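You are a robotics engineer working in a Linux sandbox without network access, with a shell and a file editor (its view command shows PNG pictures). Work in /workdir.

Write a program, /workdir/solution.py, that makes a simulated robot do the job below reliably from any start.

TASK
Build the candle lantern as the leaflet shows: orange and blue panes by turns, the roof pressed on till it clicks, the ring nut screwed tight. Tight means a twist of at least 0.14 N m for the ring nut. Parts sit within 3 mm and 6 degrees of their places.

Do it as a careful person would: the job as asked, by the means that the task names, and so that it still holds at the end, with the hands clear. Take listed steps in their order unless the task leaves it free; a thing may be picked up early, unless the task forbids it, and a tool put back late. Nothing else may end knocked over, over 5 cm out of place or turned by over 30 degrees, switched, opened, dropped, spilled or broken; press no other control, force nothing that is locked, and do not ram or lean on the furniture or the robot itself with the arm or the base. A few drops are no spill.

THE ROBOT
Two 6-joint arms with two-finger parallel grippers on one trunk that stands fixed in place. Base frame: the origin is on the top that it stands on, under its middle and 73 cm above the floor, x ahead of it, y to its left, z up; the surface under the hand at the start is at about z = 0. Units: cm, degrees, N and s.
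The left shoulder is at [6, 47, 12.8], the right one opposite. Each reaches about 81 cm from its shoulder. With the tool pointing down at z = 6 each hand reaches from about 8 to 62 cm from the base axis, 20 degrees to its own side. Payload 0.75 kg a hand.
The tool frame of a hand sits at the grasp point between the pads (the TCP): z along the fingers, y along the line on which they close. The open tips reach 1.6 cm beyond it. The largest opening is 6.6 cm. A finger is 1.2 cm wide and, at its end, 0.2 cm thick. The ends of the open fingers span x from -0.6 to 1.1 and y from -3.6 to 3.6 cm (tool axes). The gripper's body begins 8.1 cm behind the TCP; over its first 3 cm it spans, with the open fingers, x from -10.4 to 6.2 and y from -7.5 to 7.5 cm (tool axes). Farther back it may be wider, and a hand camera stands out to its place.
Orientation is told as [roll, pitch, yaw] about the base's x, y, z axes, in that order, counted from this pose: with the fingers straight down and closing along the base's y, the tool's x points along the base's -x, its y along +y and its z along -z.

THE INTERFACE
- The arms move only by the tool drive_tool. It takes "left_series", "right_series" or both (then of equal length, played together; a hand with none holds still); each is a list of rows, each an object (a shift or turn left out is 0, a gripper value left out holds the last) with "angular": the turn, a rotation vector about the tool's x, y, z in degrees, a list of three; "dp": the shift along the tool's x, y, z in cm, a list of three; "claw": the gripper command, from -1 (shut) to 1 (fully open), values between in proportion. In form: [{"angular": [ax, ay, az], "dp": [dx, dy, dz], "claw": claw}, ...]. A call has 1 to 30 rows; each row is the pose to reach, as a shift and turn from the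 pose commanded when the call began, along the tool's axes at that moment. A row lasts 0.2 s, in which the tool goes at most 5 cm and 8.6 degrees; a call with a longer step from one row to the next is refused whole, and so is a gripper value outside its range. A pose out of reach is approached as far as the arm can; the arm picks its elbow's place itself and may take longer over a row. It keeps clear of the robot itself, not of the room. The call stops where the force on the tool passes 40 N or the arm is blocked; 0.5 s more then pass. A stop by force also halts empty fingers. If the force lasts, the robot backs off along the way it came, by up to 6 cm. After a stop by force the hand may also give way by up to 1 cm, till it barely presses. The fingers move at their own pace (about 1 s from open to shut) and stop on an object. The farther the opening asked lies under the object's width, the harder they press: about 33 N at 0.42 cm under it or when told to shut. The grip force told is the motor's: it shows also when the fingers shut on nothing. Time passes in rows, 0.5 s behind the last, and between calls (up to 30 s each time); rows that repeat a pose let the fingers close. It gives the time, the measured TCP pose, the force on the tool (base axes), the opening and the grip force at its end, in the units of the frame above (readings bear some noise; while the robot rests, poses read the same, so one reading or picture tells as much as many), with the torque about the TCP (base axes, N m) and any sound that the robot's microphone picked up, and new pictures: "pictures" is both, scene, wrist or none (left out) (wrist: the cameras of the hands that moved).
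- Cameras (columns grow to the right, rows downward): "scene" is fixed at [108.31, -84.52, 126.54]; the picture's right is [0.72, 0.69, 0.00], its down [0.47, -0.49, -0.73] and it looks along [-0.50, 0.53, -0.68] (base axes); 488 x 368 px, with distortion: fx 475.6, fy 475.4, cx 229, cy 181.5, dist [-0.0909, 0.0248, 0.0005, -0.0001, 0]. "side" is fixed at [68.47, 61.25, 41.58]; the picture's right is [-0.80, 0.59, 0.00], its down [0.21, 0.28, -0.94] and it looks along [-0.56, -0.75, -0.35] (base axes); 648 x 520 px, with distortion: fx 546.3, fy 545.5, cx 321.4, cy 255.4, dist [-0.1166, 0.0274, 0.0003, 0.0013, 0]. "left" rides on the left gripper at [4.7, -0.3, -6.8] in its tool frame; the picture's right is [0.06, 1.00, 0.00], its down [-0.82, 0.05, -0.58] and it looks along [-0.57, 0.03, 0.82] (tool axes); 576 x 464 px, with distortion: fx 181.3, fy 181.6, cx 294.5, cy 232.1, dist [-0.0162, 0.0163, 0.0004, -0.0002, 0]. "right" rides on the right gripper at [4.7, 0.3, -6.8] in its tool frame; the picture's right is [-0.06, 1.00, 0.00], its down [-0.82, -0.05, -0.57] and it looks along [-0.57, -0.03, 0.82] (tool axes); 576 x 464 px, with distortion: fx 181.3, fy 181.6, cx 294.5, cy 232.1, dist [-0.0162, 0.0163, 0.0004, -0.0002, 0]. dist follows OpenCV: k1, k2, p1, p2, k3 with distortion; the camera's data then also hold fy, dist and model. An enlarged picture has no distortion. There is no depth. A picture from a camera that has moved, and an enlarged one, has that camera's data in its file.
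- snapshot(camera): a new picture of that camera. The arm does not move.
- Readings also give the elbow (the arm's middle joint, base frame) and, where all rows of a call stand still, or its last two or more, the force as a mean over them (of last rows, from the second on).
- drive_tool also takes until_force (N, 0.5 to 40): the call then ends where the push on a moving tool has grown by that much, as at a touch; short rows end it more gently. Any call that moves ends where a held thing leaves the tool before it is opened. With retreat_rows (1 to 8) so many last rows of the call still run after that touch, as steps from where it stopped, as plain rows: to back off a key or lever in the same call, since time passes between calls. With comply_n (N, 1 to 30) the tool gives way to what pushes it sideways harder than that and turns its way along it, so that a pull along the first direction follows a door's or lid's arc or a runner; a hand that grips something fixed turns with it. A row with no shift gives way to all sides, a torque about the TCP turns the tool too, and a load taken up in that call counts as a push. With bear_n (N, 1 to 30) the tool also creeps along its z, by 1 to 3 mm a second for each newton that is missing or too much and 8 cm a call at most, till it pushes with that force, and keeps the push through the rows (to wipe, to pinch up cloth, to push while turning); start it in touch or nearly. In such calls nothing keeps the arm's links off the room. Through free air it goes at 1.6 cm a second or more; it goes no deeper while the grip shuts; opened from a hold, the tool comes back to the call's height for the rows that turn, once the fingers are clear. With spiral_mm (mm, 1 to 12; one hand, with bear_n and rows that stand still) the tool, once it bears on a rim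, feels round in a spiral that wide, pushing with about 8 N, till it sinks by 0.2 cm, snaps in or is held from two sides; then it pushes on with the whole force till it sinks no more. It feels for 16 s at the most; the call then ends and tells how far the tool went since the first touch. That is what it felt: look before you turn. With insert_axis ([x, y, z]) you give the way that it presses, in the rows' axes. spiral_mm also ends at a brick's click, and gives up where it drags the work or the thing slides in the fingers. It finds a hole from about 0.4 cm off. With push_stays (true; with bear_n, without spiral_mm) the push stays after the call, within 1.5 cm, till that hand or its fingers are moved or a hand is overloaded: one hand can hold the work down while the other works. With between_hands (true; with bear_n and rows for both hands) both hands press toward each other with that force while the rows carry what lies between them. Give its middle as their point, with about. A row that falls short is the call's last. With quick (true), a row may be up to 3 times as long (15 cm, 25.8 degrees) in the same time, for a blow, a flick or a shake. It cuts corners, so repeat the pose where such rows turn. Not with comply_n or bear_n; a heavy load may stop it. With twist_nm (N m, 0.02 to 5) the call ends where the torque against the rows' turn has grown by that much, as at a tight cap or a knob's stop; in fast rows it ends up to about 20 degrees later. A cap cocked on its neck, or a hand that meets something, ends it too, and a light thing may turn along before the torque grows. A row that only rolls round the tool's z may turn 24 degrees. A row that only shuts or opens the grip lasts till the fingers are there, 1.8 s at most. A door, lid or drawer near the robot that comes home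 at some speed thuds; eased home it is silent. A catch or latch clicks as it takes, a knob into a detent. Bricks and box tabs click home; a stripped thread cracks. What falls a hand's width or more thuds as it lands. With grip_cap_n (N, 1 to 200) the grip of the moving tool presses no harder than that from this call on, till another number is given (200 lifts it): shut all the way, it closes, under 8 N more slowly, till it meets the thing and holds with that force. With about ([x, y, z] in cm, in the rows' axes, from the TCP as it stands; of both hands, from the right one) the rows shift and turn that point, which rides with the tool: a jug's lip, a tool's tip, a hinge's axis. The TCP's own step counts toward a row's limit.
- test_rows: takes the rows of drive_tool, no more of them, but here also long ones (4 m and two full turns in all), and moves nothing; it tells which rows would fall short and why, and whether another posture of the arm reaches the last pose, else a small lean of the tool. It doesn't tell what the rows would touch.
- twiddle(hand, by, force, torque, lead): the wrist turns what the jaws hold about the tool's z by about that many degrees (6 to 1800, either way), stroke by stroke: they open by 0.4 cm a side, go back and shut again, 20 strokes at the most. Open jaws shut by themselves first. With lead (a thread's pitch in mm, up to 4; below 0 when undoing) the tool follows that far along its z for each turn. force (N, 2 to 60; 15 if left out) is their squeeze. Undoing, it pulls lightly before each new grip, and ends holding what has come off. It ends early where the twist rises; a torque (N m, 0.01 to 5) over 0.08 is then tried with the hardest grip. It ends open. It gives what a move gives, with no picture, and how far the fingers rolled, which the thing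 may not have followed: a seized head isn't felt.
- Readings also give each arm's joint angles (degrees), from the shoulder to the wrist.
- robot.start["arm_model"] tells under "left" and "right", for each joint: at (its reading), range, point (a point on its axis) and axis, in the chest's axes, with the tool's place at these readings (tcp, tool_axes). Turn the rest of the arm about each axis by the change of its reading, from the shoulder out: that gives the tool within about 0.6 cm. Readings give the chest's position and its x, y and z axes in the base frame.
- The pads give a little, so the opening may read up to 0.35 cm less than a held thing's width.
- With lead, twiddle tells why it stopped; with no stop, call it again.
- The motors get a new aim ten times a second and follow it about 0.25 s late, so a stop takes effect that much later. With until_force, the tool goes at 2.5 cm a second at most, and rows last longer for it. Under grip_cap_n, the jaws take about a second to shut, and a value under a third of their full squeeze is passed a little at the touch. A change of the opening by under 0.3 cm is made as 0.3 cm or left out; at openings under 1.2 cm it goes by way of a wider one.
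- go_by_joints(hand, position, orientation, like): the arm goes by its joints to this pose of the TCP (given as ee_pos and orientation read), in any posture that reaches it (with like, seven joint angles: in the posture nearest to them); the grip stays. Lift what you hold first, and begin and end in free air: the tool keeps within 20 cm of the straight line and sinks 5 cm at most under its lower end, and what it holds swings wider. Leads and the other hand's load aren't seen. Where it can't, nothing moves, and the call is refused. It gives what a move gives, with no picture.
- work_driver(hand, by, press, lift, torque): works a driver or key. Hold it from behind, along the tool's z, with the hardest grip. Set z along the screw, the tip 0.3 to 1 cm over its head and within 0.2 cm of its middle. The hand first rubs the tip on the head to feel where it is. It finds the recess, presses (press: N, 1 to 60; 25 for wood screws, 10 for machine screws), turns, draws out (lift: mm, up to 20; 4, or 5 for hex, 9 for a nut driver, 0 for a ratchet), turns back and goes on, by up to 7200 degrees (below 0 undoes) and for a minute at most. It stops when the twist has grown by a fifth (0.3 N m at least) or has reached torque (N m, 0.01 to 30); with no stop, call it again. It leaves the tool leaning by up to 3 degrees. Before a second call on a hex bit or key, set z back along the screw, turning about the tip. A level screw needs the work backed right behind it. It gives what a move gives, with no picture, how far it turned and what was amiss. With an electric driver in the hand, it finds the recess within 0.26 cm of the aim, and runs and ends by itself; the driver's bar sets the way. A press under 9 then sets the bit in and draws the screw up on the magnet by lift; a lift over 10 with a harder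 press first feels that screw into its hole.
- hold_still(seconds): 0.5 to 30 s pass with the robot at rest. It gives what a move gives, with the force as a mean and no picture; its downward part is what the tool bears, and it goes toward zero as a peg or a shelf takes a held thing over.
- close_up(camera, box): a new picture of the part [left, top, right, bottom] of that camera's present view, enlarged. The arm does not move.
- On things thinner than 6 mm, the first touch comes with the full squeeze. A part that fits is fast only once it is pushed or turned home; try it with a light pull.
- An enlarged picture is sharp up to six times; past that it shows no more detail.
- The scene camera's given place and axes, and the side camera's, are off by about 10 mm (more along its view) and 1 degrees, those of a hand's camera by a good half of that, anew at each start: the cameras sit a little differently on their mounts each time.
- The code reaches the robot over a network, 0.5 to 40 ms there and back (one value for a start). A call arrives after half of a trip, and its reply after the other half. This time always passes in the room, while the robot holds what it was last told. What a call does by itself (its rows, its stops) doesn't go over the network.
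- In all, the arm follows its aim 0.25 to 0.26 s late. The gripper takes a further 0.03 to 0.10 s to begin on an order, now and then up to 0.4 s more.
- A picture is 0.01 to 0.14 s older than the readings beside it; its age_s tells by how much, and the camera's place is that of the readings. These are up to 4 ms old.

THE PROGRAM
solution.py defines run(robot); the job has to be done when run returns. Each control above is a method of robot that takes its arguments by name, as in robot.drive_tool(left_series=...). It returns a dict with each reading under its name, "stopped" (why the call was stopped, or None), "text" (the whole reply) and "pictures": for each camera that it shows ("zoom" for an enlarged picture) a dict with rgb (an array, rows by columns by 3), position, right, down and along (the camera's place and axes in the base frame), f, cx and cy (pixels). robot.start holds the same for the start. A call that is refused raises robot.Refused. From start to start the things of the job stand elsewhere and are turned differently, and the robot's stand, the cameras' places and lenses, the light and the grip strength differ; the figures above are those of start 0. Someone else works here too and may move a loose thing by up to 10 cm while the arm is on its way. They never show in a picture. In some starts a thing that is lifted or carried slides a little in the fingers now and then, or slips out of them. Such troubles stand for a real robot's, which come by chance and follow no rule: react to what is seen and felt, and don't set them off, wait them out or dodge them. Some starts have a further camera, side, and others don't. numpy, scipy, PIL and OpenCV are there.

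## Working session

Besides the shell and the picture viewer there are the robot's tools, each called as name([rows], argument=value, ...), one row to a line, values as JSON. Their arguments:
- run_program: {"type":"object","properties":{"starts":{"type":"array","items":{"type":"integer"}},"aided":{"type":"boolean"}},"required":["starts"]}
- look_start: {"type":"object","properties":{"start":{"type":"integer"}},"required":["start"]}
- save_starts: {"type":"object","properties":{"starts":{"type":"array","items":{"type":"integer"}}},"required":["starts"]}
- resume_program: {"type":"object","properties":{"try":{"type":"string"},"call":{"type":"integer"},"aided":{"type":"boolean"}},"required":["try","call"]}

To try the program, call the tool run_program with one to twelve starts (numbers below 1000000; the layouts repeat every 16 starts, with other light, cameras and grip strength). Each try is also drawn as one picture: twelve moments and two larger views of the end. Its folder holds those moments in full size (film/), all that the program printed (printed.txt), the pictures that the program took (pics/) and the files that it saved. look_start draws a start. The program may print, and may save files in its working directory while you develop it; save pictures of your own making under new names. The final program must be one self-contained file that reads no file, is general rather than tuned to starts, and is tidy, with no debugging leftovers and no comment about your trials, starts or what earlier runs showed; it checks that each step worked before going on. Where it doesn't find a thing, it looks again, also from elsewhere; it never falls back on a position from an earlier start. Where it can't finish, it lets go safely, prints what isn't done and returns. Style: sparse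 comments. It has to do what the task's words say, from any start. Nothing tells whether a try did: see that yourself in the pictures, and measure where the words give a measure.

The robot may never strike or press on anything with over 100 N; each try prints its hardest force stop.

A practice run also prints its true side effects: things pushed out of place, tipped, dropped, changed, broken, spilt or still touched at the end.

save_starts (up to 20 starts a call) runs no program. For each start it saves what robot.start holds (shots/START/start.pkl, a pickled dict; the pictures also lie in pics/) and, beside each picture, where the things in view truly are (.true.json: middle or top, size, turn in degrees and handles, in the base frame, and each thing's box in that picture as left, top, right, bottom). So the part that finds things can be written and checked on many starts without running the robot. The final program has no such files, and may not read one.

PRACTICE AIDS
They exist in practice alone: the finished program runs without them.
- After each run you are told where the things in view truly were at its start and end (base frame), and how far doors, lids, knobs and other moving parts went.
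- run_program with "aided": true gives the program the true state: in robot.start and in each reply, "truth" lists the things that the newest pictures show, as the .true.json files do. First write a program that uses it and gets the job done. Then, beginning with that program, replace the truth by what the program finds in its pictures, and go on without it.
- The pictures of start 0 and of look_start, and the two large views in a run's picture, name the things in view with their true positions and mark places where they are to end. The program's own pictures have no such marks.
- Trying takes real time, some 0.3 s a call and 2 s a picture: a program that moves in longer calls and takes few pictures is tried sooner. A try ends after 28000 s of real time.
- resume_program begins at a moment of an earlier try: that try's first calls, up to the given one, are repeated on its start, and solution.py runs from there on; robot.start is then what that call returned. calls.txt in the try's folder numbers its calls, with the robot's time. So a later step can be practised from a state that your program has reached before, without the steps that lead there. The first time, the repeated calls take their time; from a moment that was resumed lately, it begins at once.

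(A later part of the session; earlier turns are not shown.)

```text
         1.96418688e-01],
       [-1.73768688e-05, -5.75789652e-01,  8.17596969e-01,
        -6.84259355e+00],
       [ 0.00000000e+00,  0.00000000e+00,  0.00000000e+00,
         1.00000000e+00]]), 'stopped': None}, {'side': 'right', 'pic': {'position': array([11.38, -1.36, 30.82]), 'right': array([-0.745 ,  0.6614, -0.0867]), 'down': array([0.4201, 0.5663, 0.7091]), 'along': array([ 0.5181,  0.4919, -0.6997]), 'f': 492.2, 'cx': 353.2, 'cy': 553.2, 'age_s': 0.054, 'rgb': array([[[159, 139, 110],
        [159, 139, 109],
        [160, 140, 110],
        ...,
        [ 65,  57,  50],
        [ 62,  54,  47],
        [ 62,  55,  47]],

       [[153, 132, 103],
        [156, 135, 106],
        [157, 136, 106],
        ...,
        [ 66,  58,  51],
        [ 63,  56,  48],
        [ 64,  56,  48]],

       [[157, 136, 105],
        [159, 138, 108],
        [159, 139, 109],
        ...,
        [ 67,  60,  52],
        [ 66,  59,  51],
        [ 65,  57,  49]],

       ...,

       [[141, 101,  69],
        [146, 104,  73],
        [150, 108,  76],
        ...,
        [ 61,  55,  45],
        [ 62,  55,  45],
        [ 64,  57,  46]],

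       [[143, 102,  71],
        [145, 104,  72],
        [148, 107,  74],
        ...,
        [ 61,  54,  44],
        [ 62,  56,  45],
        [ 64,  58,  46]],

       [[145, 104,  73],
        [147, 105,  73],
        [148, 106,  74],
        ...,
        [ 62,  56,  45],
        [ 63,  57,  47],
        [ 65,  58,  48]]], shape=(461, 576, 3), dtype=uint8)}, 'T': array([[-0.59559623, -0.78258483,  0.18117978, 15.59      ],
       [-0.78466905,  0.61507726,  0.07729455,  2.76      ],
       [-0.1719291 , -0.09612982, -0.98040779, 24.91      ],
       [ 0.        ,  0.        ,  0.        ,  1.        ]]), 'j': array([ 83. ,  29.1,  44.6, -10. , 100.4,  28.3]), 'cmd': array([[-0.5906743 , -0.78449713,  0.18886007, 15.50166509],
       [-0.7829541 ,  0.61382628,  0.10099591,  2.96754228],
       [-0.19515827, -0.08821308, -0.97679665, 25.68015206],
       [ 0.        ,  0.        ,  0.        ,  1.        ]]), 'M': array([[-5.98085538e-02, -8.16201587e-01, -5.74752472e-01,
         4.64986379e+00],
       [ 9.98274289e-01, -4.89380749e-02, -3.44139855e-02,
         1.96418688e-01],
       [-1.73768688e-05, -5.75789652e-01,  8.17596969e-01,
        -6.84259355e+00],
       [ 0.00000000e+00,  0.00000000e+00,  0.00000000e+00,
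         1.00000000e+00]]), 'stopped': None}, {'side': 'right', 'pic': {'position': array([20.38, -3.34, 29.22]), 'right': array([-0.888 ,  0.4255, -0.1744]), 'down': array([0.1842, 0.6766, 0.7129]), 'along': array([ 0.4213,  0.601 , -0.6792]), 'f': 407.2, 'cx': 127.3, 'cy': 515.5, 'age_s': 0.042, 'rgb': array([[[169, 149, 121],
        [168, 148, 120],
        [167, 146, 119],
        ...,
        [ 85,  77,  69],
        [ 81,  72,  64],
        [ 81,  72,  65]],

       [[168, 149, 120],
        [169, 148, 120],
        [168, 147, 119],
        ...,
        [ 83,  75,  66],
        [ 80,  72,  65],
        [ 76,  69,  61]],

       [[168, 148, 119],
        [167, 147, 119],
        [167, 146, 119],
        ...,
        [ 83,  75,  67],
        [ 80,  72,  65],
        [ 78,  70,  64]],

       ...,

       [[167, 146, 119],
        [168, 147, 119],
        [166, 145, 117],
        ...,
        [ 72,  70,  67],
        [ 72,  70,  66],
        [ 73,  70,  65]],

       [[169, 148, 121],
        [168, 148, 119],
        [168, 147, 118],
        ...,
        [ 73,  70,  67],
        [ 73,  70,  67],
        [ 73,  71,  67]],

       [[168, 147, 120],
        [167, 147, 119],
        [167, 147, 118],
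        ...,
        [ 74,  71,  68],
        [ 74,  71,  67],
        [ 74,  71,  67]]], shape=(461, 576, 3), dtype=uint8)}, 'T': array([[-0.33790508, -0.91072518,  0.23748642, 23.82      ],
       [-0.92336903,  0.36964029,  0.10370963,  1.71      ],
       [-0.18223553, -0.1842436 , -0.96583876, 23.48      ],
       [ 0.        ,  0.        ,  0.        ,  1.        ]]), 'j': array([ 74.4,  27.3,  51. , -11.6,  92.1,   4.1]), 'cmd': array([[-0.3312794 , -0.90935123,  0.25166306, 23.98067208],
       [-0.91568695,  0.37417614,  0.14666162,  1.20170483],
       [-0.22753324, -0.1818586 , -0.9566379 , 25.69245309],
       [ 0.        ,  0.        ,  0.        ,  1.        ]]), 'M': array([[-5.98085538e-02, -8.16201587e-01, -5.74752472e-01,
         4.64986379e+00],
       [ 9.98274289e-01, -4.89380749e-02, -3.44139855e-02,
         1.96418688e-01],
       [-1.73768688e-05, -5.75789652e-01,  8.17596969e-01,
        -6.84259355e+00],
       [ 0.00000000e+00,  0.00000000e+00,  0.00000000e+00,
         1.00000000e+00]]), 'stopped': None}, {'side': 'right', 'pic': {'position': array([16.36, -6.02, 28.94]), 'right': array([ 0.6698,  0.7055, -0.2315]), 'down': array([ 0.7322, -0.5759,  0.3637]), 'along': array([ 0.1234, -0.4132, -0.9023]), 'f': 445.4, 'cx': 30.4, 'cy': 465.9, 'age_s': 0.035, 'rgb': array([[[ 69,  73,  86],
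        [ 69,  72,  86],
        [ 63,  66,  80],
        ...,
        [153, 133, 106],
        [155, 135, 107],
        [156, 136, 109]],

       [[ 67,  72,  85],
        [ 70,  74,  88],
        [ 66,  71,  84],
        ...,
        [155, 135, 108],
        [158, 138, 111],
        [159, 138, 111]],

       [[ 69,  72,  85],
        [ 67,  70,  84],
        [ 62,  66,  80],
        ...,
        [154, 135, 108],
        [157, 137, 110],
        [157, 136, 110]],

       ...,

       [[164, 148, 126],
        [130, 114,  96],
        [107,  93,  78],
        ...,
        [ 83,  82,  79],
        [ 84,  83,  80],
        [ 87,  84,  82]],

       [[167, 148, 122],
        [158, 140, 116],
        [150, 133, 114],
        ...,
        [ 82,  81,  78],
        [ 82,  81,  78],
        [ 85,  84,  82]],

       [[164, 144, 116],
        [160, 140, 115],
        [165, 147, 124],
        ...,
        [ 84,  83,  80],
        [ 81,  81,  78],
        [ 83,  82,  80]]], shape=(461, 576, 3), dtype=uint8)}, 'T': array([[-7.09689257e-01,  6.27139237e-01, -3.20994604e-01,
         1.72800000e+01],
       [ 6.64115461e-01,  7.47590350e-01, -7.70220542e-03,
        -9.32000000e+00],
       [ 2.35142113e-01, -2.18643652e-01, -9.47049703e-01,
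         2.14000000e+01],
       [ 0.00000000e+00,  0.00000000e+00,  0.00000000e+00,
         1.00000000e+00]]), 'j': array([ 65. ,  11.4,  80.1,  16.9,  96.8, 107.3]), 'cmd': array([[-0.7060123 ,  0.63541661, -0.31271771, 17.10991808],
       [ 0.66285981,  0.74835617,  0.02408165, -9.77511419],
       [ 0.24932611, -0.19028606, -0.94954079, 22.75524743],
       [ 0.        ,  0.        ,  0.        ,  1.        ]]), 'M': array([[-5.98085538e-02, -8.16201587e-01, -5.74752472e-01,
         4.64986379e+00],
       [ 9.98274289e-01, -4.89380749e-02, -3.44139855e-02,
         1.96418688e-01],
       [-1.73768688e-05, -5.75789652e-01,  8.17596969e-01,
        -6.84259355e+00],
       [ 0.00000000e+00,  0.00000000e+00,  0.00000000e+00,
         1.00000000e+00]]), 'stopped': None}, {'side': 'right', 'pic': {'position': array([31.89, -6.67, 26.45]), 'right': array([ 0.9775,  0.1869, -0.0975]), 'down': array([ 0.2098, -0.908 ,  0.3628]), 'along': array([-0.0207, -0.3751, -0.9268]), 'f': 397.0, 'cx': 507.7, 'cy': 499.9, 'age_s': 0.045, 'rgb': array([[[ 71,  79,  92],
        [ 89,  97, 110],
        [ 87,  94, 108],
        ...,
        [173, 151, 121],
        [173, 152, 122],
        [175, 153, 122]],

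       [[ 88,  95, 108],
        [ 85,  93, 106],
        [ 86,  94, 108],
        ...,
        [174, 151, 122],
        [173, 152, 121],
        [174, 153, 121]],

       [[ 86,  94, 108],
        [ 87,  95, 108],
        [ 87,  95, 109],
        ...,
        [175, 151, 122],
        [175, 152, 122],
        [173, 152, 121]],

       ...,

       [[168, 148, 121],
        [172, 152, 124],
        [169, 149, 120],
        ...,
        [161, 140, 111],
        [161, 139, 111],
        [161, 139, 110]],

       [[167, 146, 119],
        [171, 151, 123],
        [169, 149, 120],
        ...,
        [163, 142, 112],
        [161, 140, 110],
        [161, 140, 110]],

       [[164, 144, 118],
        [171, 150, 123],
        [169, 148, 119],
        ...,
        [163, 142, 111],
        [162, 141, 111],
        [162, 142, 111]]], shape=(461, 576, 3), dtype=uint8)}, 'T': array([[-0.21826905,  0.96616059, -0.13744939, 31.65      ],
       [ 0.94542711,  0.24426353,  0.21564533, -9.62      ],
       [ 0.2419219 , -0.08287968, -0.96674958, 18.7       ],
       [ 0.        ,  0.        ,  0.        ,  1.        ]]), 'j': array([ 49.3,  15.3,  78.8,  14.4,  81.8, 124.1]), 'cmd': array([[-0.21159388,  0.96996917, -0.11994933, 32.09185433],
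       [ 0.94300982,  0.23486457,  0.23573526, -9.46738389],
       [ 0.25682778, -0.06323325, -0.96438636, 19.45895104],
       [ 0.        ,  0.        ,  0.        ,  1.        ]]), 'M': array([[-5.98085538e-02, -8.16201587e-01, -5.74752472e-01,
         4.64986379e+00],
       [ 9.98274289e-01, -4.89380749e-02, -3.44139855e-02,
         1.96418688e-01],
       [-1.73768688e-05, -5.75789652e-01,  8.17596969e-01,
        -6.84259355e+00],
       [ 0.00000000e+00,  0.00000000e+00,  0.00000000e+00,
         1.00000000e+00]]), 'stopped': None}, {'side': 'right', 'pic': {'position': array([19.78, -9.16, 25.93]), 'right': array([0.6846, 0.7289, 0.005 ]), 'down': array([ 0.6854, -0.646 ,  0.3362]), 'along': array([ 0.2483, -0.2267, -0.9418]), 'f': 404.6, 'cx': 157.8, 'cy': 512.6, 'age_s': 0.053, 'rgb': array([[[100,  97,  90],
        [ 92,  91,  86],
        [ 92,  91,  88],
        ...,
        [ 78,  69,  62],
        [ 79,  68,  60],
        [ 76,  65,  59]],

       [[ 90,  88,  84],
        [ 92,  91,  87],
        [ 94,  92,  89],
        ...,
        [ 77,  67,  60],
        [ 78,  67,  60],
        [ 77,  65,  59]],

       [[ 91,  89,  86],
        [ 92,  90,  87],
        [ 94,  93,  90],
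        ...,
        [ 75,  65,  56],
        [ 75,  64,  56],
        [ 74,  63,  55]],

       ...,

       [[ 53,  47,  37],
        [ 52,  46,  36],
        [ 50,  44,  34],
        ...,
        [ 81,  80,  79],
        [ 82,  81,  81],
        [ 84,  83,  82]],

       [[ 53,  46,  36],
        [ 51,  45,  35],
        [ 51,  44,  35],
        ...,
        [ 82,  80,  79],
        [ 82,  80,  80],
        [ 82,  81,  81]],

       [[ 54,  46,  37],
        [ 52,  45,  35],
        [ 54,  47,  38],
        ...,
        [ 83,  81,  80],
< truncated lines 427-3444 >
...107, 116],
        [109, 106, 115],
        [109, 106, 115],
        ...,
        [138, 129, 124],
        [139, 130, 127],
        [140, 130, 127]],

       [[109, 106, 115],
        [109, 105, 114],
        [108, 104, 113],
        ...,
        [138, 129, 125],
        [139, 130, 127],
        [140, 131, 129]],

       ...,

       [[ 63,  55,  50],
        [ 61,  53,  49],
        [ 59,  51,  47],
        ...,
        [144, 109,  82],
        [146, 110,  83],
        [147, 110,  83]],

       [[ 61,  53,  50],
        [ 61,  53,  49],
        [ 59,  51,  48],
        ...,
        [146, 110,  82],
        [146, 110,  82],
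        [146, 110,  83]],

       [[ 61,  52,  48],
        [ 61,  52,  48],
        [ 60,  52,  49],
        ...,
        [145, 109,  81],
        [145, 108,  79],
        [145, 109,  80]]], shape=(461, 576, 3), dtype=uint8)}, 'T': array([[-0.76436139,  0.64369744, -0.03748688, 22.15      ],
       [ 0.63910532,  0.76404505,  0.08820178,  5.03      ],
       [ 0.08541692,  0.04345997, -0.995397  , 20.86      ],
       [ 0.        ,  0.        ,  0.        ,  1.        ]]), 'j': array([-68.9,  22.5,  62.7,  -0.2, 100.4, -28.9]), 'cmd': array([[-0.76130946,  0.64790063, -0.02515328, 22.08563356],
       [ 0.64469966,  0.76054045,  0.07707509,  4.85458065],
       [ 0.06906708,  0.04246169, -0.99670795, 21.51056283],
       [ 0.        ,  0.        ,  0.        ,  1.        ]]), 'M': array([[ 5.93332715e-02, -8.16540399e-01, -5.74321820e-01,
         4.77204284e+00],
       [ 9.98233236e-01,  4.86585652e-02,  3.38516749e-02,
        -3.97706458e-01],
       [ 3.31996184e-04, -5.75379493e-01,  8.17857201e-01,
        -6.93414283e+00],
       [ 0.00000000e+00,  0.00000000e+00,  0.00000000e+00,
         1.00000000e+00]]), 'stopped': None}, {'side': 'left', 'pic': {'position': array([31.67, 18.06, 22.22]), 'right': array([ 0.8249,  0.5625, -0.0565]), 'down': array([ 0.3721, -0.4652,  0.8032]), 'along': array([ 0.4255, -0.6836, -0.593 ]), 'f': 386.2, 'cx': 611.3, 'cy': 471.4, 'age_s': 0.049, 'rgb': array([[[ 94,  77,  64],
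        [ 94,  77,  64],
        [ 95,  77,  63],
        ...,
        [188, 146, 112],
        [188, 148, 114],
        [189, 149, 113]],

       [[ 96,  79,  66],
        [ 94,  78,  65],
        [ 95,  79,  66],
        ...,
        [189, 147, 113],
        [189, 148, 114],
        [188, 147, 112]],

       [[ 94,  78,  65],
        [ 94,  77,  64],
        [ 95,  78,  65],
        ...,
        [188, 148, 114],
        [188, 148, 113],
        [190, 150, 115]],

       ...,

       [[ 48,  40,  39],
        [ 48,  41,  39],
        [ 46,  39,  36],
        ...,
        [182, 142, 107],
        [183, 143, 108],
        [184, 142, 108]],

       [[ 47,  40,  37],
        [ 47,  40,  38],
        [ 46,  40,  37],
        ...,
        [182, 141, 107],
        [184, 143, 108],
        [186, 145, 109]],

       [[ 47,  39,  38],
        [ 46,  39,  36],
        [ 47,  39,  37],
        ...,
        [180, 139, 104],
        [182, 141, 106],
        [182, 143, 107]]], shape=(461, 576, 3), dtype=uint8)}, 'T': array([[-0.49943206,  0.85595326,  0.13383434, 35.22      ],
       [ 0.80550145,  0.5156523 , -0.29201048, 12.51      ],
       [-0.31895931, -0.03803565, -0.94700488, 17.15      ],
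       [ 0.        ,  0.        ,  0.        ,  1.        ]]), 'j': array([-47.2,   7.1,  94. ,  -6.5,  61.2,  13.7]), 'cmd': array([[-4.91191373e-01,  8.56903094e-01,  1.56358954e-01,
         3.50875281e+01],
       [ 7.95961502e-01,  5.14468374e-01, -3.19010313e-01,
         1.26590894e+01],
       [-3.53802661e-01, -3.22394057e-02, -9.34764301e-01,
         1.87688668e+01],
       [ 0.00000000e+00,  0.00000000e+00,  0.00000000e+00,
         1.00000000e+00]]), 'M': array([[ 5.93332715e-02, -8.16540399e-01, -5.74321820e-01,
         4.77204284e+00],
       [ 9.98233236e-01,  4.86585652e-02,  3.38516749e-02,
        -3.97706458e-01],
       [ 3.31996184e-04, -5.75379493e-01,  8.17857201e-01,
        -6.93414283e+00],
       [ 0.00000000e+00,  0.00000000e+00,  0.00000000e+00,
         1.00000000e+00]]), 'stopped': None}, {'side': 'left', 'pic': {'position': array([28.62, 21.58, 26.46]), 'right': array([ 0.6646,  0.7416, -0.0914]), 'down': array([ 0.5931, -0.4491,  0.6683]), 'along': array([ 0.4546, -0.4983, -0.7383]), 'f': 497.6, 'cx': 722.7, 'cy': 490.5, 'age_s': 0.037, 'rgb': array([[[ 88,  81,  73],
        [ 94,  85,  76],
        [ 94,  84,  75],
        ...,
        [160, 125,  93],
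        [159, 124,  91],
        [161, 125,  93]],

       [[ 94,  87,  78],
        [ 96,  87,  78],
        [ 96,  86,  77],
        ...,
        [157, 122,  90],
        [159, 122,  92],
        [160, 124,  92]],

       [[ 95,  87,  78],
        [ 96,  87,  77],
        [ 96,  87,  77],
        ...,
        [153, 119,  87],
        [155, 120,  89],
        [157, 121,  91]],

       ...,

       [[ 35,  29,  28],
        [ 34,  28,  27],
        [ 34,  29,  28],
        ...,
        [144, 114,  89],
        [107,  82,  62],
        [ 63,  41,  24]],

       [[ 33,  28,  26],
        [ 34,  29,  28],
        [ 34,  29,  28],
        ...,
        [ 96,  72,  53],
        [ 56,  36,  23],
        [ 32,  15,   4]],

       [[ 32,  28,  26],
        [ 33,  27,  27],
        [ 32,  27,  26],
        ...,
        [ 43,  23,  11],
        [ 32,  16,   7],
        [ 60,  47,  38]]], shape=(461, 576, 3), dtype=uint8)}, 'T': array([[-7.06254678e-01,  7.07314843e-01,  3.01669043e-02,
         3.23600000e+01],
       [ 6.96461711e-01,  7.01803006e-01, -1.49711809e-01,
         1.75900000e+01],
       [-1.27064609e-01, -8.47245714e-02, -9.88269362e-01,
         2.01500000e+01],
       [ 0.00000000e+00,  0.00000000e+00,  0.00000000e+00,
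         1.00000000e+00]]), 'j': array([-45.7,   2.1,  93. ,  -4.8,  77.6,  -0. ]), 'cmd': array([[-0.70632927,  0.70537049,  0.05959387, 32.42135161],
       [ 0.68708629,  0.70340042, -0.18204471, 17.64703999],
       [-0.17032732, -0.08763738, -0.9814827 , 21.96871571],
       [ 0.        ,  0.        ,  0.        ,  1.        ]]), 'M': array([[ 5.93332715e-02, -8.16540399e-01, -5.74321820e-01,
         4.77204284e+00],
       [ 9.98233236e-01,  4.86585652e-02,  3.38516749e-02,
        -3.97706458e-01],
       [ 3.31996184e-04, -5.75379493e-01,  8.17857201e-01,
        -6.93414283e+00],
       [ 0.00000000e+00,  0.00000000e+00,  0.00000000e+00,
         1.00000000e+00]]), 'stopped': None}, {'side': 'left', 'pic': {'position': array([15.11,  3.47, 27.4 ]), 'right': array([0.9741, 0.1303, 0.1849]), 'down': array([-0.0016, -0.8134,  0.5816]), 'along': array([ 0.2263, -0.5669, -0.7921]), 'f': 447.5, 'cx': 303.9, 'cy': 463.5, 'age_s': 0.04, 'rgb': array([[[ 91,  72,  60],
        [ 92,  73,  60],
        [ 95,  75,  62],
        ...,
        [102,  83,  69],
        [101,  80,  67],
        [ 98,  78,  67]],

       [[ 94,  73,  62],
        [ 93,  72,  60],
        [ 94,  73,  61],
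        ...,
        [101,  80,  67],
        [100,  78,  66],
        [ 98,  78,  67]],

       [[ 96,  75,  63],
        [ 93,  72,  60],
        [ 94,  73,  60],
        ...,
        [102,  81,  67],
        [ 99,  79,  66],
        [ 98,  78,  66]],

       ...,

       [[ 51,  42,  38],
        [ 50,  41,  38],
        [ 49,  41,  36],
        ...,
        [ 61,  49,  42],
        [ 59,  48,  40],
        [ 62,  50,  41]],

       [[ 49,  41,  37],
        [ 48,  39,  35],
        [ 48,  40,  35],
        ...,
        [ 61,  49,  41],
        [ 61,  50,  41],
        [ 61,  50,  41]],

       [[ 50,  40,  37],
        [ 48,  40,  35],
        [ 49,  42,  36],
        ...,
        [ 61,  48,  41],
        [ 61,  48,  40],
        [ 60,  47,  39]]], shape=(461, 576, 3), dtype=uint8)}, 'T': array([[-7.14947219e-02,  9.79982235e-01,  1.85804531e-01,
         1.70500000e+01],
       [ 9.97402803e-01,  7.18703835e-02,  4.72182784e-03,
        -1.08000000e+00],
       [-8.72653550e-03,  1.85659546e-01, -9.82575382e-01,
         2.06800000e+01],
       [ 0.00000000e+00,  0.00000000e+00,  0.00000000e+00,
         1.00000000e+00]]), 'j': array([-81.3,  27. ,  56.3,  10.7,  95.2,   5.7]), 'cmd': array([[-6.72430760e-02,  9.79684103e-01,  1.88937626e-01,
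         1.69553409e+01],
       [ 9.97420545e-01,  7.07716979e-02, -1.19842826e-02,
        -1.25869874e+00],
       [-2.51122477e-02,  1.87644410e-01, -9.81915959e-01,
         2.14440672e+01],
       [ 0.00000000e+00,  0.00000000e+00,  0.00000000e+00,
         1.00000000e+00]]), 'M': array([[ 5.93332715e-02, -8.16540399e-01, -5.74321820e-01,
         4.77204284e+00],
       [ 9.98233236e-01,  4.86585652e-02,  3.38516749e-02,
        -3.97706458e-01],
       [ 3.31996184e-04, -5.75379493e-01,  8.17857201e-01,
        -6.93414283e+00],
       [ 0.00000000e+00,  0.00000000e+00,  0.00000000e+00,
         1.00000000e+00]]), 'stopped': None}, {'side': 'left', 'pic': {'position': array([21.91, 10.57, 26.71]), 'right': array([ 0.9549, -0.2884, -0.0708]), 'down': array([-0.15  , -0.674 ,  0.7234]), 'along': array([-0.2563, -0.6801, -0.6868]), 'f': 511.1, 'cx': 251.0, 'cy': 432.9, 'age_s': 0.051, 'rgb': array([[[ 45,  32,  26],
        [ 34,  23,  18],
        [ 14,   4,   0],
        ...,
        [173, 136, 101],
        [170, 134, 100],
        [170, 133,  99]],

       [[ 46,  33,  27],
        [ 37,  25,  19],
        [ 26,  15,  10],
        ...,
        [171, 135, 100],
        [172, 134, 101],
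        [171, 134, 100]],

       [[ 45,  32,  24],
        [ 42,  29,  23],
        [ 34,  22,  17],
        ...,
        [171, 135, 100],
        [172, 136, 101],
        [172, 135, 101]],

       ...,

       [[ 31,  25,  21],
        [ 31,  24,  20],
        [ 31,  24,  20],
        ...,
        [ 64,  49,  37],
        [ 64,  49,  37],
        [ 64,  50,  38]],

       [[ 30,  24,  20],
        [ 31,  25,  20],
        [ 31,  26,  20],
        ...,
        [ 64,  50,  37],
        [ 66,  52,  40],
        [ 66,  52,  40]],

       [[ 29,  24,  20],
        [ 31,  26,  20],
        [ 32,  26,  21],
        ...,
        [ 65,  50,  38],
        [ 66,  51,  39],
        [ 68,  53,  42]]], shape=(461, 576, 3), dtype=uint8)}, 'T': array([[ 0.32537682,  0.93738591, -0.12424806, 19.84      ],
       [ 0.92395757, -0.34312013, -0.16902954,  5.06      ],
       [-0.20107792, -0.05980164, -0.97774814, 20.86      ],
       [ 0.        ,  0.        ,  0.        ,  1.        ]]), 'j': array([-67.1,  11.7,  79.5, -10.4,  82.8,  43.5]), 'cmd': array([[ 0.3345701 ,  0.93554545, -0.11321467, 19.69050906],
       [ 0.91317486, -0.35152915, -0.20624968,  5.29990558],
       [-0.23275421, -0.03437981, -0.97192773, 22.48634128],
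       [ 0.        ,  0.        ,  0.        ,  1.        ]]), 'M': array([[ 5.93332715e-02, -8.16540399e-01, -5.74321820e-01,
         4.77204284e+00],
       [ 9.98233236e-01,  4.86585652e-02,  3.38516749e-02,
        -3.97706458e-01],
       [ 3.31996184e-04, -5.75379493e-01,  8.17857201e-01,
        -6.93414283e+00],
       [ 0.00000000e+00,  0.00000000e+00,  0.00000000e+00,
         1.00000000e+00]]), 'stopped': None}, {'side': 'left', 'pic': {'position': array([22.67,  8.15, 24.92]), 'right': array([ 0.962 , -0.1628, -0.2189]), 'down': array([ 0.0303, -0.7337,  0.6787]), 'along': array([-0.2711, -0.6596, -0.701 ]), 'f': 439.0, 'cx': 246.5, 'cy': 407.6, 'age_s': 0.04, 'rgb': array([[[105,  84,  70],
        [107,  86,  72],
        [109,  87,  74],
        ...,
        [190, 149, 113],
        [191, 149, 113],
        [194, 152, 115]],

       [[108,  87,  73],
        [109,  88,  74],
        [109,  87,  73],
        ...,
        [191, 148, 111],
        [191, 149, 113],
        [193, 150, 115]],

       [[111,  88,  75],
        [110,  87,  76],
        [110,  87,  75],
        ...,
        [191, 149, 113],
        [191, 150, 113],
        [193, 151, 115]],

       ...,

       [[ 36,  29,  26],
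        [ 39,  31,  27],
        [ 39,  32,  28],
        ...,
        [ 64,  50,  41],
        [ 62,  48,  39],
        [ 63,  49,  39]],

       [[ 37,  31,  28],
        [ 38,  31,  27],
        [ 37,  31,  27],
        ...,
        [ 63,  49,  40],
        [ 61,  48,  38],
        [ 62,  49,  39]],

       [[ 36,  30,  27],
        [ 38,  32,  29],
        [ 38,  31,  28],
        ...,
        [ 63,  49,  39],
        [ 64,  51,  41],
        [ 63,  51,  40]]], shape=(461, 576, 3), dtype=uint8)}, 'T': array([[ 0.18819216,  0.95238562, -0.23988609, 20.46      ],
       [ 0.96816476, -0.22094325, -0.11764814,  2.81      ],
       [-0.16504761, -0.2101088 , -0.96364598, 18.94      ],
       [ 0.        ,  0.        ,  0.        ,  1.        ]]), 'j': array([-65.3,  20.4,  70.8, -15.5,  88.5,  37.1]), 'cmd': array([[ 0.18322534,  0.95413159, -0.23677285, 20.54223111],
       [ 0.96600541, -0.21942695, -0.13669438,  2.59789813],
       [-0.18237877, -0.20367798, -0.96190086, 19.62378013],
       [ 0.        ,  0.        ,  0.        ,  1.        ]]), 'M': array([[ 5.93332715e-02, -8.16540399e-01, -5.74321820e-01,
         4.77204284e+00],
       [ 9.98233236e-01,  4.86585652e-02,  3.38516749e-02,
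        -3.97706458e-01],
       [ 3.31996184e-04, -5.75379493e-01,  8.17857201e-01,
        -6.93414283e+00],
       [ 0.00000000e+00,  0.00000000e+00,  0.00000000e+00,
         1.00000000e+00]]), 'stopped': None}])
000_left.json
000_left.png
000_right.json
000_right.png
000_scene.json
import sys; sys.path.insert(0,'/workdir')
from lab import *
def run(robot):
    fr=[t for t in robot.start['truth'] if t['name']=='lantern frame'][0]; c=np.array(fr['centre'])
    rng=np.random.default_rng(1); log=[]
    arms={s:LabArm(robot,s) for s in('left','right')}
    park={'left':pose([30,42,25],down(0)),'right':pose([30,-42,25],down(0))}
    arms['left'].sync(park['left'])
    for side,sg in(('right',-1),('left',1)):
        A=arms[side]; p=robot.start['pictures'][side]
        M=inv(pose(robot.start[side+'_ee_pos'],rpy(robot.start[side+'_orientation'])))@pose(p['position'],np.array([p['right'],p['down'],p['along']]).T)
        A.sync(pose([25,sg*10,24],down(0)))
        n=0; last=A.K.inverse(A.C)
        while n<30:
            tv=rng.normal(0,12,3)*[1,1,0]
            T=pose([rng.uniform(15,36),sg*rng.uniform(-5,26),rng.uniform(17,26)],turn(tv,1)@down(rng.uniform(-180,180)))
            q=A.K.inverse(T)
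            if q is None or q[2]<25 or abs(q[5])>160 or abs(q[5]-last[5])>110 or q[4]>120 or norm(tv)>28: continue
            if norm(apply(T,[-10,0,-8])[:2])<10: continue
            pc=apply(inv(T@M),c); uv=pc[:2]/pc[2]*181+[294,232]
            if pc[2]<0 or not(70<uv[0]<500 and 60<uv[1]<170): continue
            k=int(max(np.abs(q-last).sum()/7,np.abs(q-last)[:3].sum()/3.5,6)); A.rows([A.K.forward(last+(q-last)*i/k) for i in range(1,k+1)]+[T]); last=q
            z=zoom(robot,side,uv,min(400,181*26/pc[2])); n+=1
            log.append(dict(side=side,pic=z,T=A.T,j=A.j,cmd=A.C,M=M,stopped=A.r['stopped']))
        A.sync(park[side])
    pickle.dump((fr,log),open('log.pkl','wb'))
```

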